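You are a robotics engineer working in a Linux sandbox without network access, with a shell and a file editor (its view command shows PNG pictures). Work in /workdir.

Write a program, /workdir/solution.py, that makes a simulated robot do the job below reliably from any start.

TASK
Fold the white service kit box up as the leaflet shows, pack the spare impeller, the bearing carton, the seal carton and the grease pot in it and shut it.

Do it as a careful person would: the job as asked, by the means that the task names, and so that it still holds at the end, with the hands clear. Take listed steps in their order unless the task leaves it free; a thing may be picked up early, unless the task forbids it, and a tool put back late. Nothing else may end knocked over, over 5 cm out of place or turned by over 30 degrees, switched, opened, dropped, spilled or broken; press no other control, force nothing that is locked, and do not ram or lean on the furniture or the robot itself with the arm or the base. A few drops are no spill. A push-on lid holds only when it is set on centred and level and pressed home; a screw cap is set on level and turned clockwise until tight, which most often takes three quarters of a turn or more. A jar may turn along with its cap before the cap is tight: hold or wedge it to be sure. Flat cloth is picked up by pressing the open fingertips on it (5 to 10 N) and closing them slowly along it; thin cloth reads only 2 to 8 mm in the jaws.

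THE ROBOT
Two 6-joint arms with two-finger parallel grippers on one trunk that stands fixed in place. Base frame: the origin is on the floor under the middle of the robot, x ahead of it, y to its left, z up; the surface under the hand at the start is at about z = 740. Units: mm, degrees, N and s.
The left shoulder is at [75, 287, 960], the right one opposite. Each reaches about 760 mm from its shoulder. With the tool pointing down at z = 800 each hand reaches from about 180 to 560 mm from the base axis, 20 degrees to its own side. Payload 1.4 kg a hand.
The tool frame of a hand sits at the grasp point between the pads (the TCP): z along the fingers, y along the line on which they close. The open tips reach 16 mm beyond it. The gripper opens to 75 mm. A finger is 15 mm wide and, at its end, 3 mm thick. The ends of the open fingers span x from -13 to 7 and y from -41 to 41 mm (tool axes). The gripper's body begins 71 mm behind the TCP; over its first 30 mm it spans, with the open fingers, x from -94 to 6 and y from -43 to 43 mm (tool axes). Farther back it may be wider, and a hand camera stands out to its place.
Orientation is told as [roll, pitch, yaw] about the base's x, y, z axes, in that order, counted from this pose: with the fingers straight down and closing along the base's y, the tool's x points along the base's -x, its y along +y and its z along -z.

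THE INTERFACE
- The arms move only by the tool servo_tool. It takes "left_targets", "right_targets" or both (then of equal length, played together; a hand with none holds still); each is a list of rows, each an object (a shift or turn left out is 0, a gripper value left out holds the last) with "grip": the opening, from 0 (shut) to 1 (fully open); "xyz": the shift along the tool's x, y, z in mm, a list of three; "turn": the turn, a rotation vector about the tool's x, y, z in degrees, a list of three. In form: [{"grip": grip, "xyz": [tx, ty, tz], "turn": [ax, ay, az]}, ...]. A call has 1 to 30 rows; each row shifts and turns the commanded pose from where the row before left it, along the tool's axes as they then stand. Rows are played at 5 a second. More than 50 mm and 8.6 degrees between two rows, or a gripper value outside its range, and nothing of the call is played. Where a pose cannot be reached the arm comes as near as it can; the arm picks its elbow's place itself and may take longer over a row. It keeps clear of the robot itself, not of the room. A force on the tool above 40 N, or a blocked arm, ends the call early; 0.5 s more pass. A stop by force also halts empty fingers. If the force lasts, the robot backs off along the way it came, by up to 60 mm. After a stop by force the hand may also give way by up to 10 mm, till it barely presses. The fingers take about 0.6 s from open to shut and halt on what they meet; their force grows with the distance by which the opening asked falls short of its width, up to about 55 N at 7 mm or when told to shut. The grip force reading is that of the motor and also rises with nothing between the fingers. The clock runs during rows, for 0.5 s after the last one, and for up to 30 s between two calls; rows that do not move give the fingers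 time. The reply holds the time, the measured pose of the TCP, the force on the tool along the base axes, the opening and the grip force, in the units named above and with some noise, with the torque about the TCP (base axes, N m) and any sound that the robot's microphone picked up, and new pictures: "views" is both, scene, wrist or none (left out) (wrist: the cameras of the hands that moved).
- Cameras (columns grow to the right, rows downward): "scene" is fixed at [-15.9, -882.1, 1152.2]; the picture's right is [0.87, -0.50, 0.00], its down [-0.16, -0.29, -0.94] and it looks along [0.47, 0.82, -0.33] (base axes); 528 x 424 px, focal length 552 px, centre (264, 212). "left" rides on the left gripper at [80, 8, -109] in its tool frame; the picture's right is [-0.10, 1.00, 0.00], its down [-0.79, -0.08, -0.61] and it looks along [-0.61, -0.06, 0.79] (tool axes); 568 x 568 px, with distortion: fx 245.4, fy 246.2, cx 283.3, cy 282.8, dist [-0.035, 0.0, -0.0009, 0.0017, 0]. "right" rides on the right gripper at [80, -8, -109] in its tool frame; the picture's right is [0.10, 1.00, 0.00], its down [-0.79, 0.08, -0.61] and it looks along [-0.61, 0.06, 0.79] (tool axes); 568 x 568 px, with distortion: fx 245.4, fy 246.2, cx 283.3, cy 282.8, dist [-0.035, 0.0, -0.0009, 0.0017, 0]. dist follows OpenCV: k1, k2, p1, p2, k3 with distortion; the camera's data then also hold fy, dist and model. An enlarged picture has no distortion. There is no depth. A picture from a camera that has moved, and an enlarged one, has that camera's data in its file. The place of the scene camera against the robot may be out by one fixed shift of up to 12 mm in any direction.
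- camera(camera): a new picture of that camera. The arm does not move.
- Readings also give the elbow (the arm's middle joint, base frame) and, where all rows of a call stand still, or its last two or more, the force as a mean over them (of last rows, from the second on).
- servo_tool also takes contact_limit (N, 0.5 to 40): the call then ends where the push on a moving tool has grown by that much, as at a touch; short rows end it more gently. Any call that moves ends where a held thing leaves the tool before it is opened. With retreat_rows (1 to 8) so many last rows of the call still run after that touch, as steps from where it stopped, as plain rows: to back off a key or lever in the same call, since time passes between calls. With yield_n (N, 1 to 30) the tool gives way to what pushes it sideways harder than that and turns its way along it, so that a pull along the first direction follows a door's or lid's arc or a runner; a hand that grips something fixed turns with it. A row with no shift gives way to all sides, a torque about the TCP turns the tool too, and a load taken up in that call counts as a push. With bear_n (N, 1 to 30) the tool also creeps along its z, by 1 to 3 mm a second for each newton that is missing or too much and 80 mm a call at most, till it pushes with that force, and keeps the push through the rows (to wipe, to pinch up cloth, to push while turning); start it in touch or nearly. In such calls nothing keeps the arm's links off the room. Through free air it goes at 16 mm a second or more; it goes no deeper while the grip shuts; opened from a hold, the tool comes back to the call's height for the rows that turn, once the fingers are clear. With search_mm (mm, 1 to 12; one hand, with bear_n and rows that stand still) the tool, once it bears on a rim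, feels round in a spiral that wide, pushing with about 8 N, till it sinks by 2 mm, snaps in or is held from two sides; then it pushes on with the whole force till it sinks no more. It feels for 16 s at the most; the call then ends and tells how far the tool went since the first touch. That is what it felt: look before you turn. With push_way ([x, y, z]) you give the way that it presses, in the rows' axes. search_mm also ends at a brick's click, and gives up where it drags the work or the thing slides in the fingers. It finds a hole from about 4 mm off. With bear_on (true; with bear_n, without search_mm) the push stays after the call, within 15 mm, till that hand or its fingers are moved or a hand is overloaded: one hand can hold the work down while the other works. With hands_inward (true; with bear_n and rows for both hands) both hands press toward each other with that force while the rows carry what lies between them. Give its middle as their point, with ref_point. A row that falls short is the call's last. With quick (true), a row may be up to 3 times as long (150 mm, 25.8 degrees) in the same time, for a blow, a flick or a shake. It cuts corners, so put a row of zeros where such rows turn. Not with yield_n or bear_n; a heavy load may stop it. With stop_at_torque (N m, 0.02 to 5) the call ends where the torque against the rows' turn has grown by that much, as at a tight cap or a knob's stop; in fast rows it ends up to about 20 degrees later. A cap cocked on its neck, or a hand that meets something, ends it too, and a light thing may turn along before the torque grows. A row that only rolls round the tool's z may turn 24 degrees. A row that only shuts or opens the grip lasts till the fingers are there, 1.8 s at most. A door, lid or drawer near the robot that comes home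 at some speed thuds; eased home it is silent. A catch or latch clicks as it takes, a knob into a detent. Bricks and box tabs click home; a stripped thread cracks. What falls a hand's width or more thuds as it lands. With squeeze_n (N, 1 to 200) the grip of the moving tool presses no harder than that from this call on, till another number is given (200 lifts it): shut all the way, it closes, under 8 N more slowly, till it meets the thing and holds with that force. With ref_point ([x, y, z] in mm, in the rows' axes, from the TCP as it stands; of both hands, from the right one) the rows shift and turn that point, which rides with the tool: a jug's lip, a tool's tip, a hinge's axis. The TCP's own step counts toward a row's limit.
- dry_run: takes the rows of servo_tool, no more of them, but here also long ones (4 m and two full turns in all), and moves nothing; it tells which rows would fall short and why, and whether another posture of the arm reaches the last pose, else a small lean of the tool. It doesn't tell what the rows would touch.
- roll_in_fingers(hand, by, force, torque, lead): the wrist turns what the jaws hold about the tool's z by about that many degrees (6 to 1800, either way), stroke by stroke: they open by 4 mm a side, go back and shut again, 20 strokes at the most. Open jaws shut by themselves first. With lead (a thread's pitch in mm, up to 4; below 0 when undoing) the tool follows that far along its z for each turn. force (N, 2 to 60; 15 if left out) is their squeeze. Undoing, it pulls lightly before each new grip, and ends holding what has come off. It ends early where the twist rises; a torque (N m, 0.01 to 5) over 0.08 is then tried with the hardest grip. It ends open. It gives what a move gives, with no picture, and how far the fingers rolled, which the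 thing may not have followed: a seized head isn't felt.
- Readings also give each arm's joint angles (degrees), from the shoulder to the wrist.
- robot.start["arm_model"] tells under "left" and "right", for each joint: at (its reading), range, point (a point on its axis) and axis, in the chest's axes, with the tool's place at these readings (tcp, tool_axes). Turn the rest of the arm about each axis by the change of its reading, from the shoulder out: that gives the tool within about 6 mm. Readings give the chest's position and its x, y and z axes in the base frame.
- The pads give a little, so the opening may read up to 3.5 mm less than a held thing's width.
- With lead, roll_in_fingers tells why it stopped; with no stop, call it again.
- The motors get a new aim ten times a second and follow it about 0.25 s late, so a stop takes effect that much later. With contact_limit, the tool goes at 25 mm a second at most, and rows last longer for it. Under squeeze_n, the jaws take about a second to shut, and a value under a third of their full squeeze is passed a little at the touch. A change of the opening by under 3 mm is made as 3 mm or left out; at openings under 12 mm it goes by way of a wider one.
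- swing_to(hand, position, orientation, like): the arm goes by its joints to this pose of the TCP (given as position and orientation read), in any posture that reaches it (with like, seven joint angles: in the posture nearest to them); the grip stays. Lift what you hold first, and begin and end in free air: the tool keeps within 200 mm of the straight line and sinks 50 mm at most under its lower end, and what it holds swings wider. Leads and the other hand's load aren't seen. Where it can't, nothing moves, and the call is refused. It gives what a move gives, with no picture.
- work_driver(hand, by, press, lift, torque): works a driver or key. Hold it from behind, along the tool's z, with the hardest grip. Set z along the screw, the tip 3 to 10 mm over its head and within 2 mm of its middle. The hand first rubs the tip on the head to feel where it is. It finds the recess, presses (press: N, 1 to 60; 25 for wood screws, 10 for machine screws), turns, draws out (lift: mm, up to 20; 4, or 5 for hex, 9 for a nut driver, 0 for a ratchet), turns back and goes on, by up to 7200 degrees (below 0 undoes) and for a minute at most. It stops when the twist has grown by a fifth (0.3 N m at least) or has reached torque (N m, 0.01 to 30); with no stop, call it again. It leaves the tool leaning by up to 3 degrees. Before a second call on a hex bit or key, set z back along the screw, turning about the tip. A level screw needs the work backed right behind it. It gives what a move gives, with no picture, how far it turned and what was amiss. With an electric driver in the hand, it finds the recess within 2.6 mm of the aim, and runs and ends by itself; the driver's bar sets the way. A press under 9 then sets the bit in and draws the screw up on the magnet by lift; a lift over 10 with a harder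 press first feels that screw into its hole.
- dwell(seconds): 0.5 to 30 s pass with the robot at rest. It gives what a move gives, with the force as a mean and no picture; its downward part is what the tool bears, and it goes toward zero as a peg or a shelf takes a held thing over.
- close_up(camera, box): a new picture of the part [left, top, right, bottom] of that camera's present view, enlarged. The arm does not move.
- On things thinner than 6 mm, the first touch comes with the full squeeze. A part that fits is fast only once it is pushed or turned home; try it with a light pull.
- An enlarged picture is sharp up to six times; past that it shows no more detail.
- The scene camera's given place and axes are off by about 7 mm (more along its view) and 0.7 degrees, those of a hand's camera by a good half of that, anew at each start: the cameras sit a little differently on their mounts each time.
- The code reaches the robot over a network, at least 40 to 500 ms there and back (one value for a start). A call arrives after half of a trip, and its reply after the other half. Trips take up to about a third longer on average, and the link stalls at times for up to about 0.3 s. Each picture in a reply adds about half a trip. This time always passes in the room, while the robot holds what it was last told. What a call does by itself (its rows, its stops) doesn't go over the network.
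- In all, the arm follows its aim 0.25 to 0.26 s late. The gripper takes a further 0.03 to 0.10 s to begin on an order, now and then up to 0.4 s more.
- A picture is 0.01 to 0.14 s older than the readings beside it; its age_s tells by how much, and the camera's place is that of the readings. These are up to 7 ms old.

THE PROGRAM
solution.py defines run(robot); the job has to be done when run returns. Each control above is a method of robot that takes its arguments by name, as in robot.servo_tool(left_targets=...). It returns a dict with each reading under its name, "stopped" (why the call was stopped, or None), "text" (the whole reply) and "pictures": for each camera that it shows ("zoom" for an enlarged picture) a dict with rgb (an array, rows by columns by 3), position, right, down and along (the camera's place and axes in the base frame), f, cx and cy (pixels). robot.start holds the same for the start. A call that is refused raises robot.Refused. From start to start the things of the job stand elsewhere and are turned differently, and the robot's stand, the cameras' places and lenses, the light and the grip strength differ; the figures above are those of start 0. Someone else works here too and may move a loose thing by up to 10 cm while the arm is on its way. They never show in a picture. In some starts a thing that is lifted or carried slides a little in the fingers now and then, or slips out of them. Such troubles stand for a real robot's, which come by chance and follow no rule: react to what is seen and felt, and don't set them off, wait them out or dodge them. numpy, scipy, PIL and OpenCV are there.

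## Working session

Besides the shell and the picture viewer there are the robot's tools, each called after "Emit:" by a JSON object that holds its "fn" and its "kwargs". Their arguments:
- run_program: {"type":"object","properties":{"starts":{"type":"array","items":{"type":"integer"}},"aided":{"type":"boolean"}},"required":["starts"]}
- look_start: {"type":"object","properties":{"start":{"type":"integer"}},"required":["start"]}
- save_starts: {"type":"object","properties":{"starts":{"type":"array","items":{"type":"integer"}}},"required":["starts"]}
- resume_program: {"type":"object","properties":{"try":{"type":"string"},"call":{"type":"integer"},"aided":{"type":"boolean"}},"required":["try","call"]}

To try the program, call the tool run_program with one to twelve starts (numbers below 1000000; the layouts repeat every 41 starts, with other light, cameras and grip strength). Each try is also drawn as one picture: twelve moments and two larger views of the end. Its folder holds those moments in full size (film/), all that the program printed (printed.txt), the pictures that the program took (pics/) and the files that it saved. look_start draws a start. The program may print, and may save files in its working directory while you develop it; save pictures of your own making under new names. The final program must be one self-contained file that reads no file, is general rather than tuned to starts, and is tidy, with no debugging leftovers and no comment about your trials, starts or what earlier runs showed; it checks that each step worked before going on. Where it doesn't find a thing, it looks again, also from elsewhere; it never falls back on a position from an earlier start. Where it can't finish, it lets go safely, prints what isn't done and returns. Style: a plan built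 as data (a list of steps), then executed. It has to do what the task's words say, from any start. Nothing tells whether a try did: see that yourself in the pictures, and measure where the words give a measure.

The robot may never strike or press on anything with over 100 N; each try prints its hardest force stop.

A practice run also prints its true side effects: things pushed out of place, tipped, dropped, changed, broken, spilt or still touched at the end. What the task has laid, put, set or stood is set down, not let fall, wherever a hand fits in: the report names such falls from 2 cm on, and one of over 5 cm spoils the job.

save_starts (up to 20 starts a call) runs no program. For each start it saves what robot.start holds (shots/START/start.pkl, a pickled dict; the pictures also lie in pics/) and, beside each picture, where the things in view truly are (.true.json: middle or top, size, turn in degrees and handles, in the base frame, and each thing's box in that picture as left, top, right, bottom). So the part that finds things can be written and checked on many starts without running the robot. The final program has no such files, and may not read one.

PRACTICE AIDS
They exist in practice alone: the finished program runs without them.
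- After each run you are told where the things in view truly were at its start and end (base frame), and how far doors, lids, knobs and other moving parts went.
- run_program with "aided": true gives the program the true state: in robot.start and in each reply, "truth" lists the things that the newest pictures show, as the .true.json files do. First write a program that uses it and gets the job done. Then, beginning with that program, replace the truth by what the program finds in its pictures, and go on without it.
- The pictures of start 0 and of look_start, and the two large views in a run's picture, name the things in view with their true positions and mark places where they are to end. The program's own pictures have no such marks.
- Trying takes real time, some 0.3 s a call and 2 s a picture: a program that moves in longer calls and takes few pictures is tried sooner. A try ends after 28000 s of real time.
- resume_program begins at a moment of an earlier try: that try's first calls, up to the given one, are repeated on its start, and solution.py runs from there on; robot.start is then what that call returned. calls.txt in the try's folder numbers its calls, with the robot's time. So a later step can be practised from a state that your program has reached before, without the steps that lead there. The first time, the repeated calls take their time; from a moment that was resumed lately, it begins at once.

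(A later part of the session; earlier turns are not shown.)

```bash
cd /workdir; cat src/p4_folding.py
```

```text
# --------------------------------------------------------------------------- folding

CREASE_MOMENT = 1.35e-3     # N m for each mm of a crease's length, once it yields
CREASE_YIELD = 10.0         # degrees from which a fold stays in part
CREASE_SET = 0.56           # the share of the rest that stays
SETTING_TIME = 5.0          # s for which a fold is held so that it sets


def crease_moment(name, rest, angle):
    """The moment that holds a crease at an angle, N m."""
    share = np.clip((angle - rest) / (rest / CREASE_SET + CREASE_YIELD - rest), 0, 1)
    return CREASE_MOMENT * norm(PANEL[name].corners[1] - PANEL[name].corners[0]) * share


def crease_frame(box, name, along):
    """A point on a crease, the ways out to the panel when flat, along the crease and up."""
    panel = PANEL[name]
    out, axis, up = (box.way(way, panel.parent) for way in (panel.out, panel.axis, Z))
    return box.point(panel.hinge, panel.parent) + axis * along, out, axis, up


def edge_spots(name):
    """Places along a crease from which the panel's far edge is straight ahead."""
    panel = PANEL[name]
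    offsets = panel.corners - panel.hinge
    ends = offsets[offsets @ panel.out > panel.width - 0.5] @ panel.axis
    shares = (0.4, 0.6) if name == "inner wall" else (0.2, 0.5, 0.8)
    return [ends.min() + np.ptp(ends) * share for share in shares]


def rolled(out, up, roll, flip, lean):
    """Tool axes that close across a crease, with the hand's top rolled inward and leaned along it."""
    y, z = flip * (out * cosd(roll) + up * sind(roll)), out * sind(roll) - up * cosd(roll)
    return np.c_[cross(y, z), y, z] @ turn(Y, lean)


def lowest_x(axes):
    """The x of the fingertips' end that comes lowest."""
    return 0.5 - 5.5 * np.clip(axes[2, 0] * 10, -1, 1)


def cleared(aim):
    """The pose above an aim from which the hand is free to travel."""
    return aim.backed(45).shifted(35 * Z)


def pressing(spots, force, against=np.zeros(3), shapes=()):
    """The path and its variants for shut fingers that press the card down while the box takes these shapes."""
    def path(box, spot, heading, ahead, aside):
        axes = tool_axes(np.array([ahead, aside, -1]), turn(Z, heading) @ X)
        aim = Aim(box.point([*spot, CARD]), axes, 0, np.array([lowest_x(axes), 0, TIP]), against - force * Z)
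        return [replace(pose, shape=shape) for shape in ({}, *shapes) for pose in (aim, cleared(aim))]
    return path, product(spots, range(0, 360, 45), (-0.2, 0.1, 0.4), (-0.8, -0.4, 0, 0.4, 0.8))


def steadiness(bench, work, holds):
    """For each hold, a margin against the work turning the box on the table or tipping it over the table's edge."""
    edge = np.array([bench.edge, 0, TABLE])
    turning = abs(cross(work.p - holds.p[:, None], work.force)[..., 2]).max(1) / (36 * np.maximum(-holds.force[:, 2], 12))
    pinning = cross(holds.p - edge, holds.force)[:, 1] + cross(work.p - edge, work.force)[:, 1].min()
    return np.minimum(25 * (1 - turning), pinning / 20)


class Hold:
    """While it lasts, the helping hand presses the card down, and the working hand is at its first aim."""

    def __init__(self, rig, path, ways, helping, helps):
        self.rig, self.path, self.helping = rig, path, helping
        self.hand, self.way, self.help = rig.choose_pair(path, ways, helping, helps, partial(steadiness, rig.bench))

    def __enter__(self):
        rig, helper = self.rig, other(self.hand)
        aims = self.path(rig.box, *self.way)
        rig.approach(self.hand, aims[0])
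        rig.look(self.hand)
        press, above = self.helping(rig.box, *self.help)[:2]
        rig.travel(helper, above)
        rig.land({helper: press})
        rig.belief.nudged(1.5, 0.4)
        rig.look(self.hand)
        return self

    def __exit__(self, trouble, *_):
        rig, helper = self.rig, other(self.hand)
        if not trouble:
            rig.go(helper, rig.aim[helper].eased(), cleared(rig.aim[helper]), step=20)


def lift_edge(rig, name, span=64):
    """Start a fold: one fingertip presses inside the crease, the other squeezes the edge, the hand rolls."""
    width = PANEL[name].width
    pressing_down, rolling = (-3.5, 23, -1.5, 7), [(0, 27, 4.5, 7), (4, 27, 4.5, 7), (9, 27, 4.5, 6.5), (15, 26, 4.5, 5.5), (22, 24, 4.5, 4)]

    def straddle(box, along, flip, roll, press=0.0, lift=0.0, inward=0.0, opening=FULL_OPENING, bite=0):
        hinge, out, _, up = crease_frame(box, name, along)
        axes, force = rolled(out, up, roll, flip, 0), lift * (up * cosd(roll) - out * sind(roll))
        tip = np.array([lowest_x(axes), -flip * (opening / 2 + np.clip(1.5 + roll / 3, 0, 3)), TIP])
        return Aim(hinge - out * (span + 3 - width) + up * CARD / 2, axes, opening, tip,
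                   force - press * up - inward * out, cross(flip * axes[:, 1] * opening / 1000, force), bite)

    def squeezing(box, along, flip, roll, press, lift, inward):
        return straddle(box, along, flip, roll, press, lift, inward, span - roll / 6, 26)

    def path(box, *way):
        return [*[squeezing(box, *way, *state) for state in (*rolling[::-1], pressing_down)], straddle(box, *way, -3).shifted(35 * Z)]

    def at(*state):
        return squeezing(box, *way, *state).shifted(off)

    hand, way = rig.choose(path, product(edge_spots(name), (1, -1)))
    rig.approach(hand, path(rig.box, *way)[-1], rig.sweep(hand, path(rig.box, *way)))
    rig.look(hand)
    box = rig.box
    rig.go(hand, straddle(box, *way, -3.5).shifted(10 * Z), step=15)
    rig.go(hand, straddle(box, *way, -3.5, 2), step=4, rest=1)
    touch = straddle(box, *way, -3.5, 2, 0, 1.5, span)
    rig.track(hand, [touch] * 2, most=6, step=3, rest=2)
    off = rig.where(hand) - touch.p
    squeeze, pressed = (12, 14, 10)[rig.attempt % 3], at(*pressing_down)
    stages = [(replace(pressed, bite=0), {})] * 2 + [(pressed, {"rest": 3, "squeeze_n": force}) for force in (7, squeeze)]
    stages += [(at(*state), {"swing": 0.8, "persist": 2}) for state in rolling]
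    trim = 0.0
    for aim, options in stages:
        rig.go(hand, replace(aim, force=aim.force + trim * Z), **options)
        trim = np.clip(trim + 0.6 * (aim.force - rig.felt(hand))[2], -7, 4)
    loose = [straddle(box, *way, *state).shifted(off + up * Z) for *state, up in ((5, 8, 0), (5, 8), (-3, 40))]
    rig.go(hand, at(5, 14, 0, 4), *loose, rest=1, persist=2)
    rig.go(hand, loose[-1].shifted(35 * Z), step=25, squeeze_n=200)


def raise_edge(rig, name, angle, tip, thrust):
    """Start a fold: the pad of an open finger thrusts against the edge of `tip` and carries it up."""
    width = (PANEL[tip].hinge - PANEL[name].hinge) @ PANEL[name].out + PANEL[tip].width

    def touch(box, along, flip, skew, a, onward=0.0, thrust=0.0, lead=0.0):
        hinge, out, _, up = crease_frame(box, name, along)
        axes = rolled(out, up, 0.2 * a - 5, flip, 0) @ turn(Z, skew)
        pad = np.array([0.5, flip * FULL_OPENING / 2, TIP - min(width * sind(box.angle(name)) + CARD / 2, 10)])
        force = onward * (up * cosd(a) - out * sind(a)) - thrust * min(1, (100 - a) / 85) * (out * cosd(a) + up * sind(a))
        return Aim(hinge + width * (out * cosd(a + lead) + up * sind(a + lead)), axes, FULL_OPENING, pad, force, shape={name: a})

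    def path(box, *way):
        rest = box.angle(name)
        beside = touch(box, *way, rest).shifted(7 * box.way(PANEL[name].out, PANEL[name].parent))
        return [beside.shifted((18 + width * sind(angle)) * Z), beside, *[touch(box, *way, a, need + 0.6, thrust, 300 / width) for a in (rest, 15, angle)]]

    need = crease_moment(name, 0, 90) / width * 1000
    out = rig.box.way(PANEL[name].out)
    with Hold(rig, path, product(edge_spots(tip), (1, -1), (0, -12, 12)), *pressing(behind(name), 10 + 1.2 * thrust, 0.35 * thrust * out)) as hold:
        hand, way, box = hold.hand, hold.way, rig.box
        rest, beside = box.angle(name), path(box, *way)[1]
        rig.go(hand, beside.shifted(8 * Z))
        rig.go(hand, replace(beside, force=-1.5 * Z), step=4, rest=1)
        rig.go(hand, touch(box, *way, rest, -1.5, 2), rest=1)
        rig.go(hand, touch(box, *way, rest, -1, thrust))
        low, a, extra = rig.where(hand)[2] - width * sind(rest), rest, 0.0
        for _ in range(25):
            aim = touch(box, *way, a, need + extra, thrust, 300 / width)
            rig.go(hand, aim, step=3)
            before, a = a, np.degrees(np.arcsin(np.clip((rig.where(hand)[2] - low) / width, 0, 1)))
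            extra += 0.6 * (a - before < 120 / width)
            if a > angle or extra > 2.5 or (touch(box, *way, a).p - rig.where(hand)) @ out > 25:
                break
        rig.go(hand, rig.here(hand).shifted(5 * out), path(box, *way)[0])


def behind(name, backs=(50, 90, 130)):
    """Places on a panel's parent that lie behind its crease."""
    panel, parent = PANEL[name], PANEL[PANEL[name].parent]
    spots = [panel.hinge - panel.out * back + panel.axis * along for back in backs for along in range(-60, 61, 30)]
    return [tuple(spot[:2]) for spot in spots if (spot @ parent.normals.T < (parent.corners * parent.normals).sum(1) - 14).all()]


def pushing(box, name, along, roll, flip, lean, need, depth, opening=0):
    """A finger whose back touches a panel's outside near its edge; `need` N at the edge turn the panel."""
    panel = PANEL[name]
    out, radial, onward = box.way(panel.out), box.way(panel.out, name), box.way(Z, name)
    angle = (atand(radial[2], radial @ out) + 45) % 360 - 45
    edge = box.point(panel.hinge + panel.axis * along + panel.out * panel.width - Z * CARD / 2, name)
    axes = rolled(out, Z, roll, flip, lean)
    if angle < 90 + roll:       # the edge lies against the finger's back, where only friction carries it up
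        p = edge + (out * sind(roll) - Z * cosd(roll)) * depth + flip * axes[:, 1] * (3 + depth / 6)
        slope = min(90 - angle, 9 - roll)
        force = (Z * sind(slope) - out * cosd(slope)) * need / sind(angle + slope)
    else:
        p = edge - radial * depth * 0.8 - onward * (1 + 3.5 * cosd(angle - 90 - roll))
        force = onward * need * panel.width / (panel.width - depth * 0.8)
    return Aim(p, axes, opening, np.array([lowest_x(axes), -flip * opening / 2, TIP]), force)


def fold_over(rig, name, angle):
    """Push a lifted panel over to an angle while the other hand holds its parent down."""
    width = PANEL[name].width

    def path(box, along, flip, lean, first, last):
        rest, out = box.angle(name), box.way(PANEL[name].out)

        def at(a):
            roll, depth = np.interp(a, (30, 90), (first, last)), np.interp(a, (60, 90), (min(width * sind(rest), 12), 12))
            need = np.interp(a, (22, 36, 60, 90), (900, 1150, 1150, 900)) * crease_moment(name, rest, a + 4) / width
            need += np.interp(a, (134, 146), (0, 4))        # then the ears bend too
            return replace(pushing(box.folded({name: a}), name, along, roll, flip, lean, need, depth), shape={name: a})
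        beside = at(rest).eased().shifted(8 * out)
        pushes = [at(a) for a in np.r_[np.linspace(rest, 132, 10), np.linspace(132, angle, 4)[1:]]]
        back = [at(a).eased() for a in np.linspace(angle, 0.55 * angle, 4)[1:]]
        return [beside.shifted(30 * Z), beside, *pushes, *back, back[-1].shifted(4 * out + 35 * Z)]

    ways = product(edge_spots(name), (1, -1), (-25, 0, 25, 45), np.array([-30, -20]) + max(rig.box.angle(name), 10), (0, 20))
    with Hold(rig, path, ways, *pressing(behind(name, (50, 90)), 20, shapes=[{name: a} for a in (90, 120, angle)])) as hold:
        hand, aims, out = hold.hand, path(rig.box, *hold.way), rig.box.way(PANEL[name].out)
        rig.go(hand, aims[0], aims[1].shifted(8 * Z), step=15)
        rig.go(hand, replace(aims[1], force=-Z), step=3, rest=1)
        off = Z * np.clip((rig.where(hand) - aims[1].p)[2], -2, 3)
        rig.go(hand, aims[1].shifted(off + 1.5 * Z), aims[2].shifted(off + 1.5 * Z), aims[3].shifted(off - 2 * Z), step=3, rest=1)
        off = off + out * np.clip((rig.where(hand) - aims[3].p) @ out, -12, 0)
        aims = [aim.shifted(off) for aim in aims]
        rig.go(hand, *[aim.shifted(-3 * Z) for aim in aims[4:6]], step=3)
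        rig.track(hand, aims[6:-4] + aims[-5:-4] * 2, free=rig.box.way(PANEL[name].axis), step=4)
        rig.wait(SETTING_TIME)
        rig.go(hand, *aims[-4:], step=15)


def twist_ear(rig, name, last=154):
    """Pinch an ear from above and turn it round its crease while the other hand holds the base."""
    ear, side = PANEL[name], PANEL[name].parent

    def path(box, flip, upright, lean, ahead):
        rest = box.angle(name)

        def at(a, opening=CARD, upright=upright):
            shape = {side: upright, name: a}
            bent = box.folded(shape)
            out, top = bent.way(ear.out, name), bent.way(PANEL[side].out, name)
            pinch = bent.point(ear.hinge + ear.out * (32 if flip < 0 else 36) + PANEL[side].out * 2, name)
            axes = tool_axes(-top * cosd(lean) + out * sind(lean), flip * out)
            torque = bent.way(ear.axis, name) * crease_moment(name, rest, a) * (opening == CARD)
            return Aim(pinch, axes, opening, torque=torque, bite=9 * (opening == CARD), shape=shape, touching=(name, side))
        first, final = replace(at(rest + ahead, 60), p=at(rest, 60, box.angle(side)).p, shape={}), at(90, 30, 87)
        return [first.backed(40), first, *[at(a) for a in np.linspace(rest + ahead, last, 6)],
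                at(90, upright=87).eased(), final, final.backed(40)]

    ways = product((1, -1), (78, 85), (-20, 0, 20), np.array([0, 15]) + max(-12 - rig.box.angle(name), 0))
    with Hold(rig, path, ways, *pressing(product((-40, 0, 40), (-120, -50, 50, 120)), 12)) as hold:
        hand, aims = hold.hand, path(rig.box, *hold.way)
        rig.go(hand, *aims[:2])
        rig.pinch(hand, aims[2], 30)
        rig.go(hand, *aims[3:-3], swing=7, rest=1)
        rig.wait(SETTING_TIME)
        rig.go(hand, *aims[-3:], swing=8, step=15, squeeze_n=200)


def tip_up(rig, name, angle):
    """Start a fold from its other end: one hand keeps the panel flat, the other pinches a side and tips the box up."""
    panel = PANEL[name]

    def tipped(a):
        return {name: a, "lying": name}

    def path(box, side, v, flip, lean):
        def at(a, opening=CARD, lift=0.0):
            shape = {**tipped(a), side: box.angle(side) - 0.25 * a * ("side" in name)}
            bent, wall = box.folded(shape), PANEL[side]
            axes = tool_axes(bent.way(Y * sind(lean) - wall.out * cosd(lean), side), bent.way(flip * Y))
            return Aim(bent.point(wall.hinge + 33 * wall.out + v * Y, side), axes, opening, force=lift * bent.way(Z),
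                       bite=9 * (opening == CARD), shape=shape, touching=(side,))
        lifting = [at(a, lift=2.5) for a in np.linspace(0, angle, 7)[1:]]
        return [at(0, 30).backed(45), at(0, 30), at(0), *lifting, *[at(a) for a in np.linspace(angle, 0, 5)[1:]], at(0, 30), at(0, 30).backed(45)]

    sides = [side for side in ("left side", "right side") if side != name]
< truncated 55 characters >0, 30)) if "side" in name else ((-15,), (1, -1), (15, 30, 45, 55))))
    spots = [tuple(panel.hinge + 24 * panel.out + along * panel.axis)[:2] for along in (-40, -15, 15, 40)]
    with Hold(rig, path, ways, *pressing(spots, 21, shapes=[tipped(angle)])) as hold:
        hand, aims = hold.hand, path(rig.box, *hold.way)
        rig.go(hand, *aims[:2])
        rig.pinch(hand, aims[2], 30)
        rig.go(hand, *aims[3:9], swing=5)
        rig.wait(SETTING_TIME)
        rig.go(hand, *aims[9:11], swing=5)
    rig.go(hand, *aims[11:], swing=5, squeeze_n=200)


def swing_lid(rig, helped=130, last=161):
    """Put the shut fingers behind the lifted lid and push it up and over, so that both its creases set.

    The other hand holds the tray until the lid comes down over it; from then on the tray slides a little."""
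    def shape(a):
        return {"back wall": min(a, 90), "lid": max(a - 90, 0)}

    def path(box, along, flip, first, lean):
        rest = box.angle("back wall") + box.angle("lid")

        def at(a, off=0.0, force=1.5, deep=1):
            bent = box.folded(shape(a))
            roll, under = np.interp(a, (20, 100, 160), (first, -25, -10)), np.interp(a, (20, 60, 130, 160), (15, 20, 45, 80))
            gap = max(under * sind(roll + 90 - a), 0) + 4 + off
            axes = rolled(box.way(Y), Z, roll, flip, lean)
            return Aim(bent.point([along, 343 - under * deep, -gap], "flap"), axes, 0, force=bent.way(force * Z, "flap"),
                       shape=shape(a), touching=("flap",), alone=a > helped)
        back = [replace(at(a, force=0), shape={}, touching=("flap", "lid"), alone=True) for a in np.linspace(last, 80, 4)[1:]]
        return [at(rest, 12, 0, -1.5), at(rest, 12, 0), *map(at, np.r_[np.linspace(rest, helped, 7), np.linspace(helped, last, 4)[1:]]), *back, back[-1].backed(40)]

    ways = product((-45, 0, 45), (1, -1), (-55, -40), (-30, 0, 30))
    with Hold(rig, path, ways, *pressing(product((-45, 0, 45), (-40, -25)), 14, shapes=[shape(helped)])) as hold:
        hand, aims = hold.hand, path(rig.box, *hold.way)
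        rig.go(hand, *aims[:9], step=15)
    for name, angle in shape(helped).items():
        rig.belief.expect(name, angle, 10)
    rig.park(other(hand))
    rig.go(hand, *aims[9:-4], step=15)
    rig.wait(SETTING_TIME)
    rig.go(hand, *aims[-4:], step=20)
    rig.belief.x[PLACE] -= 35 * rig.box.way(Y)


def change_to(box, goal):
    return np.r_[goal[:2] - box.place[:2], wrapped(goal[2] - box.place[2])]


def carry(rig, goal):
    """Pinch a standing wall and slide the box to a new place."""
    change = change_to(rig.box, goal)

    def path(box, u, v, flip, lean):
        thick = CARD if abs(u) > 90 else 10
        axes = rolled(box.way(X if thick == CARD else Y), Z, 0, flip, lean)
        first = Aim(box.point([u, v, 36]), axes, thick, bite=9, touching=tuple(INDEX))
        aims = []
        for share in np.linspace(0, 1, 5):
            moved = Box(box.place + change * share, box.angles)
            aims.append(replace(first, p=moved.point([u, v, 36]), axes=moved.axes @ box.axes.T @ axes, shape={"place": tuple(moved.place)}))
        before, after = (replace(aim, opening=30, bite=0) for aim in (aims[0], aims[-1]))
        return [before.backed(40), before, *aims, after, after.backed(40)]

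    walls = {"left side": (-96.5, -30), "right side": (96.5, -30), "inner wall": (0, -83.2)}
    spots = [spot for name, spot in walls.items() if rig.box.angle(name) > 80]
    hand, way = rig.choose(path, [(*spot, flip, lean) for spot, flip, lean in product(spots, (1, -1), (-30, 0, 30))])
    aims = path(rig.box, *way)
    rig.approach(hand, aims[0], rig.sweep(hand, aims))
    rig.look(hand)
    aims = path(rig.box, *way)
    rig.go(hand, *aims[:2])
    rig.pinch(hand, aims[2], 30)
    rig.go(hand, *aims[3:-2], step=12, rest=2)
    rig.belief.x[PLACE] += change
    rig.go(hand, *aims[-2:], squeeze_n=200)


def twist_panel(rig, name, pinches, carried, last):
    """Pinch a panel of the lid and turn it round its crease while the other hand holds the base.

    `pinches` are places on the flat blank; `carried` are the angles by which the lid may give way meanwhile."""
    panel, moving = PANEL[name], (name, "back wall", "lid")

    def path(box, pinch, flip, lean, ahead, given):
        rest = np.array([box.angle(crease) for crease in moving])

        def at(angles, opening=CARD):
            shape = dict(zip(moving, angles))
            bent, inward = box.folded(shape), turn(Z, lean) @ -Y
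            axes = tool_axes(bent.way(inward, name), bent.way(flip * cross(inward, Z), name))
            torque = bent.way(panel.axis, name) * crease_moment(name, rest[0], angles[0]) * (opening == CARD)
            return Aim(bent.point([*pinch, CARD / 2], name), axes, opening, torque=torque, bite=9 * (opening == CARD),
                       shape=shape, touching=(name,))
        first, final = rest + [ahead, 0, 0], np.array([last, *(rest[1:] + given * np.array([0.6, 0.4]))])
        start = replace(at(first, 40), p=at(rest).p, shape={})
        loose = max(0.6 * last, first[0]), *(rest[1:] + final[1:]) / 2
        return [start.backed(35), start, *map(at, np.linspace(first, final, 7)), at(loose).eased(), at(loose, 22), at(loose, 22).backed(30)]

    ways = product(pinches, (1, -1), (-45, -30, -15, -7, 0, 7, 15, 30, 45), (0, 20), carried)
    with Hold(rig, path, ways, *pressing(product((-55, 0, 55), (-45, -10)), 12)) as hold:
        hand, aims = hold.hand, path(rig.box, *hold.way)
        rig.go(hand, *aims[:2])
        rig.pinch(hand, aims[2], 40)
        for aim in aims[3:-3]:
            rig.go(hand, aim, swing=7, persist=2)
        rig.wait(SETTING_TIME)
        rig.go(hand, *aims[-3:], swing=8, step=15, squeeze_n=200, persist=2)


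def twist_wing(rig, name):
    twist_panel(rig, name, [(123 * np.sign(PANEL[name].hinge[0]), 274)], (0, -15), 154)


def twist_flap(rig):
    """The flap is left well short of square: it then presses on the front wall and keeps the lid shut."""
    twist_panel(rig, "flap", [(-40, 329), (40, 329)], (0, -12), 100)


def shut_lid(rig):
    """One hand stands the back wall up and lowers the lid; the other holds the front wall as a shoehorn for the flap."""
    def horn(box, u, flip, lean):
        def at(roll, gap, down=0):
            return Aim(box.point([u, -78, 54]), rolled(box.way(-Y), Z, -roll, flip, lean), gap,
                       np.array([0.5, -flip * gap / 2, TIP - 11]), -down * Z, touching=tuple(INDEX))
        return [at(45, 40, 3), at(45, 40).shifted(60 * Z), at(45, 27, 4), at(35, 30, 1), at(25, 35), at(14, 40), at(14, 40).backed(50)]

    def path(box, along, flip, lean, last):
        back, lid = box.angle("back wall"), box.angle("lid")

        def at(upright, over, reach, push, drag=0.0, off=0.0):
            a, shape = upright + over, {"back wall": upright, "lid": over}
            bent, axes = box.folded(shape), rolled(box.way(Y), Z, np.interp(a, (45, 110, 180), (-60, -45, last)), flip, lean)
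            spot = [along, 137.5 + reach, -off - np.interp(a, (45, 90, 160), (8, 4, 0))]
            return Aim(bent.point(spot, "lid"), axes, 0, force=bent.way([0, drag * push, push], "lid"), shape=shape, touching=("lid",))
        reach, low = np.interp(back + lid, (45, 85), (140, 15)), max(back, 42)
        sliding = [at(back + (low - back) * share, lid + 10 * share, reach + (15 - reach) * share, 0.5 + share) for share in (0, 0.33, 0.67, 1)]
        rising = [at(a, lid + 14, 18, np.interp(a, (42, 90), (1, 3.5))) for a in np.linspace(low, 90, 4)[1:]]
        climbing = [at(90, *state, 0.6) for state in ((57, 35, 3.5), (61, 65, 2.5), (63, 95, 2), (64, 115, 2))]
        closing = [at(90, over, 110, push, 0.2) for over, push in ((63, 4), (66, 7), (72, 8), (78, 8), (82, 9))]
        return [at(back, lid, reach, 0, off=15).backed(35), at(back, lid, reach, 0, off=15), *sliding, *rising, *climbing, *closing,
                at(90, 90, 110, 12, 0.2)]

    with Hold(rig, path, product((-30, 0, 30), (1, -1), (-30, 0, 30), (-30, -15)), horn, product((-25, 0, 25), (1, -1), (-20, 0, 20))) as hold:
        hand, helper, aims = hold.hand, other(hold.hand), path(rig.box, *hold.way)
        horns = horn(rig.box, *hold.help)
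        rig.go(helper, horns[2], step=4, rest=1, persist=3)
        for aim in aims[:14]:
            rig.go(hand, aim, step=8, persist=3)
            if (rig.where(hand) - aim.p) @ rig.box.way(Y) > 28:
                raise Trouble("the lid is caught")
        for aim in horns[3:6]:
            rig.go(helper, aim, swing=3, persist=3)
        for aim in aims[14:-1]:
            rig.go(hand, aim, step=4, rest=1, persist=3)
        rig.go(helper, horns[6], persist=3)
    for share in (0.1, 0.4, 0.7, 1):
        if rig.where(hand)[2] > aims[-1].p[2]:
            rig.go(hand, replace(aims[-1], force=aims[-1].force * share), step=3, rest=2)
    rig.wait(SETTING_TIME)
    rig.go(hand, aims[-1].eased().shifted(15 * Z), step=5)
    rig.go(hand, aims[-1].eased().shifted(120 * Z + 60 * rig.box.way(Y)), step=20)


def roll_front(rig, opening=58):
    """Push the front wall up and the inner wall over it, then squeeze the two until the tabs click."""
    names = "front wall", "wall top", "inner wall"

    def straddle(box, along, flip, lean, v, z, gap, roll=0, inner=False, **load):
        """The fingertip outside the wall, or the inner one, is at v and z."""
        axes = rolled(box.way(-Y), Z, roll, flip, lean)
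        return Aim(box.point([-along, v, z]), axes, gap, np.array([lowest_x(axes), (0.5 - inner) * flip * gap, TIP]),
                   shape=dict(zip(names, (90, 90, np.interp(z, (20, 52), (90, 10))))), **load)

    def from_flat(box, roll, *way):
        rest, out = [box.angle(name) for name in names], box.way(-Y)

        def push(angles, need, depth=14):
            shape = dict(zip(names, angles))
            tilt = np.interp(sum(angles), (40, 120), (-10, roll))
            return replace(pushing(box.folded(shape), "inner wall", way[0], tilt, *way[1:], need, depth, opening), shape=shape)
        under = push(rest, 0.6, 16)
        beside = under.eased().shifted(12 * out)
        rising = [under] + [push((a, rest[1] + 4, rest[2] + 3), 2.2, 18) for a in np.linspace(rest[0] + 10, 90, 6)]
        over = [push((88, a, 10), 4) for a in np.linspace(15, 60, 4)]
        down = [straddle(box, *way, v, z, 56, inner=True, force=pull * out - 7 * Z)     # leaning out, the wall top clears the ears
                for v, z, pull in ((-56, 69, 2), (-57, 59, 2), (-56, 49, 1.5), (-52, 43, 0))]
        return [beside.shifted(40 * Z), beside, *rising, *over, *down]

    def from_half_rolled(box, _, *way):
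        """The outer finger stands the front wall up before the inner one comes down on the inner wall."""
        rest, out = box.angle(names[0]), box.way(-Y)
        rising = [replace(straddle(box, *way, -89 - 35 * cosd(a), 35 * sind(a), 62, -25, force=-push * out), shape={names[0]: a}, touching=names)
                  for a, push in zip(np.linspace(rest, 88, 4), (0, 2, 4, 6))]
        beside = rising[0].shifted(12 * out)
        return [beside.shifted(45 * Z), beside, *rising, straddle(box, *way, -90, 35, 44, -10, force=-4 * out - 7 * Z, touching=names)]

    def squeezes(box, way, z):
        """Lift the tabs over the base to their slots, then draw the inner wall down."""
        return [straddle(box, *way, -88, z, 10, tilt, force=-down * Z, bite=10, touching=names)
                for tilt, down in ((5, 3), (-6, 3), (10, 7), (10, 18))]

    def path(box, *way):
        begun = sum(box.angle(name) for name in names) > 125
        return (from_half_rolled if begun else from_flat)(box, *way) + squeezes(box, way[1:], 9)

    ways = product((0, 10), (-15, 15), (1, -1), (-20, 0, 20))
    with Hold(rig, path, ways, *pressing([(u, v) for u in (-20, 0, 20) for v in (30, 50)], 18)) as hold:
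        hand, box, way, aims = hold.hand, rig.box, hold.way[1:], path(rig.box, *hold.way)
        rig.go(hand, aims[0], aims[1].shifted(12 * Z))
        rig.go(hand, aims[1], step=3)
        for aim in aims[2:-4]:
            rig.go(hand, aim, step=6, persist=3)
        rig.heard = ""
        for down in (3, 10, 16):
            rig.go(hand, straddle(box, *way, -87.5, 9, 31, 5, force=-down * Z), step=5, rest=1, squeeze_n=10, persist=3)
            if rig.where(hand)[2] < TABLE + 15:
                break
        for z in (11, 17, 17):
            for aim, squeeze in zip(squeezes(box, way, z), (45, 45, 8, 12)):
                if "click" not in rig.heard:
                    rig.go(hand, aim, rest=3, squeeze_n=squeeze, persist=3)
            if "click" in rig.heard:
                break
            rig.go(hand, *[straddle(box, *way, -90, up, 17, 5) for up in (9, 20)], step=5, rest=1, persist=3)
        free, top = straddle(box, *way, -95, 12, 24), straddle(box, *way, -83.5, 54, 0)
        rig.go(hand, free, free.backed(58), top.shifted(12 * Z), step=20, squeeze_n=200)
        if "click" in rig.heard:
            rig.go(hand, top, replace(top, force=-18 * Z), step=4, rest=2)
            rig.go(hand, top, top.backed(40), step=15)


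def drag(rig, goal, force=12):
    """Slide the blank over the table, pressing it down with both hands."""
    start, change = rig.box.place, 1.1 * change_to(rig.box, goal)
    spots = [list(product((-50, 0, 50), vs)) for vs in ((-120, -50), (160, 220))]
    count = int(max(norm(change[:2]) / 20, abs(change[2]) / 5)) + 1

    def path(box, spot, heading, ahead, aside, count=1):
        axes = tool_axes(np.array([ahead, aside, -1]), turn(Z, heading) @ X)
        points = [Box(start + change * share, box.angles).point([*spot, CARD]) for share in np.linspace(0, 1, count + 1)]
        pull = unit(points[1] - points[0]) * 0.42 * force
        aims = [Aim(p, axes, 0, np.array([lowest_x(axes), 0, TIP]), pull - force * Z) for p in points]
        return [aims[0].eased().shifted(40 * Z), *aims, aims[-1].eased().shifted(40 * Z)]

    ways = [list(product(part, range(0, 360, 90), (-0.2, 0.1, 0.4, 0.7), (-0.4, 0, 0.4))) for part in spots]
    hand, *chosen = rig.choose_pair(path, ways[0], path, ways[1], lambda work, holds: 99 + 0 * holds.opening)
    paths = {h: path(rig.box, *way, count) for h, way in zip((hand, other(hand)), chosen)}
    rig.approach(hand, paths[hand][0])
    rig.travel(other(hand), paths[other(hand)][0])
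    rig.look(hand)
    rig.move({h: [aims[1].eased(), replace(aims[1], force=-force * Z), *aims[1:-1]] for h, aims in paths.items()}, step=8, rest=2)
    spots = [rig.where(h) for h in paths]
    rig.move({h: [rig.here(h), rig.here(h).shifted(60 * Z)] for h in paths}, step=20)
    before = [aims[1].p for aims in paths.values()]
    turned = atand(*(spots[1] - spots[0])[1::-1]) - atand(*(before[1] - before[0])[1::-1])
    middle = np.mean(spots, 0) + turn(Z, turned) @ (rig.box.origin - np.mean(before, 0))
    rig.belief.x[PLACE] = *middle[:2], start[2] + wrapped(turned)
    rig.belief.nudged(0.15 * norm(change[:2]), 0.15 * abs(change[2]))
```

Emit:
{"fn": "run_program", "kwargs": {"starts": [64,65,66,67,71,76,81,82,84,85,86,87]}}

```text
start 64: the program ran to its end; ended at 1517 s after 657 calls; force stops 0; side effects: none; picture: runs/094_start64/film.png
truly, at the start (base frame, mm): white service kit box middle [520.0, 30.0, 741.0], turned 4.0 degrees; spare impeller middle [552.0, 481.0, 749.0], turned -40.0 degrees; white service kit box inside top [520.0, 32.0, 743.0], turned 4.0 degrees; bearing carton middle [453.0, 406.0, 748.0], turned 2.0 degrees; seal carton middle [585.0, -280.0, 749.0], turned 177.0 degrees; grease pot middle [369.0, -182.0, 749.0], turned -167.0 degrees; white service kit box left front ear middle [407.0, -91.0, 741.0], turned to -0.0 degrees (shut 90.0, open 0.0); white service kit box left side middle [399.0, 21.0, 741.0], turned to 0.0 degrees (shut 90.0, open 0.0); white service kit box left lid wing middle [393.0, 244.0, 741.0], turned to 0.0 degrees (shut 90.0, open 0.0); white service kit box left back ear middle [391.0, 133.0, 741.0], turned to 0.0 degrees (shut 90.0, open 0.0); white service kit box front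 wall middle [529.0, -82.0, 741.0], turned to -0.0 degrees (shut 90.0, open 0.0); white service kit box wall top middle [531.0, -110.0, 741.0], turned to -0.0 degrees (shut 90.0, open 0.0); white service kit box inner wall middle [533.0, -139.0, 741.0], turned to -0.0 degrees (shut 90.0, open 0.0); white service kit box lid middle [504.0, 249.0, 741.0], turned to 0.0 degrees (shut 90.0, open 0.0); white service kit box back wall middle [512.0, 142.0, 741.0], turned to -0.0 degrees (shut 90.0, open 0.0); white service kit box lid flap middle [497.0, 351.0, 741.0], turned to 0.0 degrees (shut 90.0, open 0.0)
truly, at the end (base frame, mm): white service kit box middle [380.0, -43.0, 741.0], turned -3.0 degrees; white service kit box wall top middle [375.0, -127.0, 793.0], turned to 85.5 degrees (shut 90.0, open 0.0); white service kit box front wall middle [375.0, -130.0, 767.0], turned to 89.5 degrees (shut 90.0, open 0.0); white service kit box inner wall middle [375.0, -123.0, 768.0], turned to 93.8 degrees (shut 90.0, open 0.0); white service kit box left side middle [284.0, -37.0, 767.0], turned to 89.7 degrees (shut 90.0, open 0.0); white service kit box left lid wing middle [288.0, -33.0, 769.0], turned to 88.1 degrees (shut 90.0, open 0.0); white service kit box lid middle [381.0, -36.0, 789.0], turned to 94.7 degrees (shut 90.0, open 0.0); white service kit box back wall middle [385.0, 44.0, 767.0], turned to 87.6 degrees (shut 90.0, open 0.0); white service kit box right side middle [476.0, -49.0, 767.0], turned to 90.4 degrees (shut 90.0, open 0.0); white service kit box right lid wing middle [473.0, -44.0, 769.0], turned to 89.2 degrees (shut 90.0, open 0.0)
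truly, parts that move: white service kit box left front ear turns from 90 (shut) to 0 (open) degrees: -0 at the start, -27.4 to 153.9 on the way, 89.6 at the end; white service kit box left side turns from 90 (shut) to 0 (open) degrees: 0 at the start, 0 to 146.1 on the way, 89.7 at the end; white service kit box left lid wing turns from 90 (shut) to 0 (open) degrees: 0 at the start, 0 to 150.6 on the way, 88.1 at the end; white service kit box left back ear turns from 90 (shut) to 0 (open) degrees: 0 at the start, -27.3 to 154.4 on the way, 89.7 at the end; white service kit box front wall turns from 90 (shut) to 0 (open) degrees: -0 at the start, -0.1 to 90.5 on the way, 89.5 at the end; white service kit box wall top turns from 90 (shut) to 0 (open) degrees: -0 at the start, -0.3 to 98 on the way, 85.5 at the end; white service kit box inner wall turns from 90 (shut) to 0 (open) degrees: -0 at the start, -0 to 113.6 on the way, 93.8 at the end; white service kit box lid turns from 90 (shut) to 0 (open) degrees: 0 at the start, -0.6 to 94.7 on the way, 94.7 at the end
The box is folded, packed and shut.

start 65: the program ran to its end; ended at 1537 s after 702 calls; force stops 0; side effects: none; picture: runs/094_start65/film.png
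truly, at the start (base frame, mm): white service kit box middle [445.0, 14.0, 741.0], turned -165.0 degrees; spare impeller middle [597.0, 208.0, 749.0], turned 19.0 degrees; white service kit box inside top [446.0, 12.0, 743.0], turned -165.0 degrees; bearing carton middle [431.0, 265.0, 748.0], turned 164.0 degrees; seal carton middle [671.0, -366.0, 749.0], turned -98.0 degrees; grease pot middle [669.0, -517.0, 749.0], turned -104.0 degrees; white service kit box right front ear middle [298.0, 90.0, 741.0], turned to -0.0 degrees (shut 90.0, open 0.0); white service kit box right side middle [328.0, -19.0, 741.0], turned to 0.0 degrees (shut 90.0, open 0.0); white service kit box front wall middle [415.0, 122.0, 741.0], turned to -0.0 degrees (shut 90.0, open 0.0); white service kit box wall top middle [408.0, 150.0, 741.0], turned to -0.0 degrees (shut 90.0, open 0.0); white service kit box inner wall middle [400.0, 177.0, 741.0], turned to -0.0 degrees (shut 90.0, open 0.0); white service kit box right back ear middle [358.0, -126.0, 741.0], turned to 0.0 degrees (shut 90.0, open 0.0); white service kit box left front ear middle [533.0, 155.0, 741.0], turned to -0.0 degrees (shut 90.0, open 0.0); white service kit box back wall middle [475.0, -94.0, 741.0], turned to -0.0 degrees (shut 90.0, open 0.0); white service kit box right lid wing middle [397.0, -231.0, 741.0], turned to 0.0 degrees (shut 90.0, open 0.0); white service kit box left side middle [563.0, 46.0, 741.0], turned to 0.0 degrees (shut 90.0, open 0.0)
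truly, at the end (base frame, mm): white service kit box middle [385.0, 46.0, 741.0], turned -169.0 degrees; white service kit box wall top middle [369.0, 127.0, 793.0], turned to 79.2 degrees (shut 90.0, open 0.0); white service kit box front wall middle [368.0, 131.0, 767.0], turned to 89.6 degrees (shut 90.0, open 0.0); white service kit box inner wall middle [370.0, 124.0, 769.0], turned to 100.0 degrees (shut 90.0, open 0.0); white service kit box lid flap middle [370.0, 119.0, 765.0], turned to 85.0 degrees (shut 90.0, open 0.0); white service kit box right back ear middle [335.0, -50.0, 767.0], turned to 89.6 degrees (shut 90.0, open 0.0); white service kit box lid middle [387.0, 39.0, 789.0], turned to 94.7 degrees (shut 90.0, open 0.0); white service kit box right side middle [291.0, 26.0, 767.0], turned to 89.7 degrees (shut 90.0, open 0.0); white service kit box back wall middle [403.0, -40.0, 767.0], turned to 87.7 degrees (shut 90.0, open 0.0); white service kit box right lid wing middle [296.0, 23.0, 769.0], turned to 88.7 degrees (shut 90.0, open 0.0); white service kit box left side middle [480.0, 65.0, 767.0], turned to 90.0 degrees (shut 90.0, open 0.0); white service kit box left lid wing middle [477.0, 59.0, 769.0], turned to 88.6 degrees (shut 90.0, open 0.0)
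truly, parts that move: white service kit box right front ear turns from 90 (shut) to 0 (open) degrees: -0 at the start, -17.4 to 154 on the way, 89.6 at the end; white service kit box right side turns from 90 (shut) to 0 (open) degrees: 0 at the start, 0 to 142.5 on the way, 89.7 at the end; white service kit box front wall turns from 90 (shut) to 0 (open) degrees: -0 at the start, -0.1 to 90.9 on the way, 89.6 at the end; white service kit box wall top turns from 90 (shut) to 0 (open) degrees: -0 at the start, -1.4 to 97.7 on the way, 79.2 at the end; white service kit box inner wall turns from 90 (shut) to 0 (open) degrees: -0 at the start, -1 to 113 on the way, 100 at the end; white service kit box right back ear turns from 90 (shut) to 0 (open) degrees: 0 at the start, -17.4 to 155.2 on the way, 89.6 at the end; white service kit box left front ear turns from 90 (shut) to 0 (open) degrees: -0 at the start, -21.7 to 154 on the way, 89.6 at the end; white service kit box back wall turns from 90 (shut) to 0 (open) degrees: -0 at the start, -1.5 to 90.5 on the way, 87.7 at the end
The box is folded, packed and shut.

start 66: the program ran to its end; ended at 1416 s after 699 calls; force stops 0; side effects: none; picture: runs/094_start66/film.png
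truly, at the start (base frame, mm): white service kit box middle [447.0, -72.0, 741.0], turned 179.0 degrees; spare impeller middle [555.0, 248.0, 749.0], turned 90.0 degrees; white service kit box inside top [447.0, -73.0, 743.0], turned 179.0 degrees; bearing carton middle [430.0, 305.0, 748.0], turned -69.0 degrees; seal carton middle [478.0, -496.0, 749.0], turned 46.0 degrees; grease pot middle [676.0, -432.0, 749.0], turned -48.0 degrees; white service kit box right front ear middle [327.0, 43.0, 741.0], turned to -0.0 degrees (shut 90.0, open 0.0); white service kit box wall top middle [449.0, 69.0, 741.0], turned to -0.0 degrees (shut 90.0, open 0.0); white service kit box inner wall middle [450.0, 98.0, 741.0], turned to -0.0 degrees (shut 90.0, open 0.0); white service kit box front wall middle [449.0, 41.0, 741.0], turned to -0.0 degrees (shut 90.0, open 0.0); white service kit box right side middle [324.0, -69.0, 741.0], turned to 0.0 degrees (shut 90.0, open 0.0); white service kit box right back ear middle [322.0, -181.0, 741.0], turned to 0.0 degrees (shut 90.0, open 0.0); white service kit box right lid wing middle [331.0, -292.0, 741.0], turned to 0.0 degrees (shut 90.0, open 0.0); white service kit box back wall middle [444.0, -184.0, 741.0], turned to -0.0 degrees (shut 90.0, open 0.0); white service kit box lid middle [442.0, -291.0, 741.0], turned to 0.0 degrees (shut 90.0, open 0.0); white service kit box left front ear middle [571.0, 38.0, 741.0], turned to -0.0 degrees (shut 90.0, open 0.0)
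truly, at the end (base frame, mm): white service kit box middle [382.0, 49.0, 741.0], turned -167.0 degrees; white service kit box wall top middle [363.0, 130.0, 793.0], turned to 83.5 degrees (shut 90.0, open 0.0); white service kit box front wall middle [363.0, 133.0, 767.0], turned to 89.5 degrees (shut 90.0, open 0.0); white service kit box inner wall middle [364.0, 126.0, 768.0], turned to 95.6 degrees (shut 90.0, open 0.0); white service kit box right back ear middle [333.0, -48.0, 767.0], turned to 89.6 degrees (shut 90.0, open 0.0); white service kit box lid middle [383.0, 42.0, 790.0], turned to 94.2 degrees (shut 90.0, open 0.0); white service kit box right side middle [287.0, 28.0, 767.0], turned to 89.6 degrees (shut 90.0, open 0.0); white service kit box right lid wing middle [292.0, 24.0, 770.0], turned to 88.9 degrees (shut 90.0, open 0.0); white service kit box back wall middle [401.0, -37.0, 767.0], turned to 87.6 degrees (shut 90.0, open 0.0); white service kit box left side middle [476.0, 70.0, 767.0], turned to 90.4 degrees (shut 90.0, open 0.0)
truly, parts that move: white service kit box right front ear turns from 90 (shut) to 0 (open) degrees: -0 at the start, -12.3 to 154.5 on the way, 89.9 at the end; white service kit box wall top turns from 90 (shut) to 0 (open) degrees: -0 at the start, -0.3 to 98.2 on the way, 83.5 at the end; white service kit box inner wall turns from 90 (shut) to 0 (open) degrees: -0 at the start, -0.1 to 112.1 on the way, 95.6 at the end; white service kit box front wall turns from 90 (shut) to 0 (open) degrees: -0 at the start, -0.1 to 90.8 on the way, 89.5 at the end; white service kit box right side turns from 90 (shut) to 0 (open) degrees: 0 at the start, 0 to 140.5 on the way, 89.6 at the end; white service kit box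 right back ear turns from 90 (shut) to 0 (open) degrees: 0 at the start, -12.3 to 154.6 on the way, 89.6 at the end; white service kit box right lid wing turns from 90 (shut) to 0 (open) degrees: 0 at the start, 0 to 153.1 on the way, 88.9 at the end; white service kit box back wall turns from 90 (shut) to 0 (open) degrees: -0 at the start, -1.6 to 90.5 on the way, 87.6 at the end
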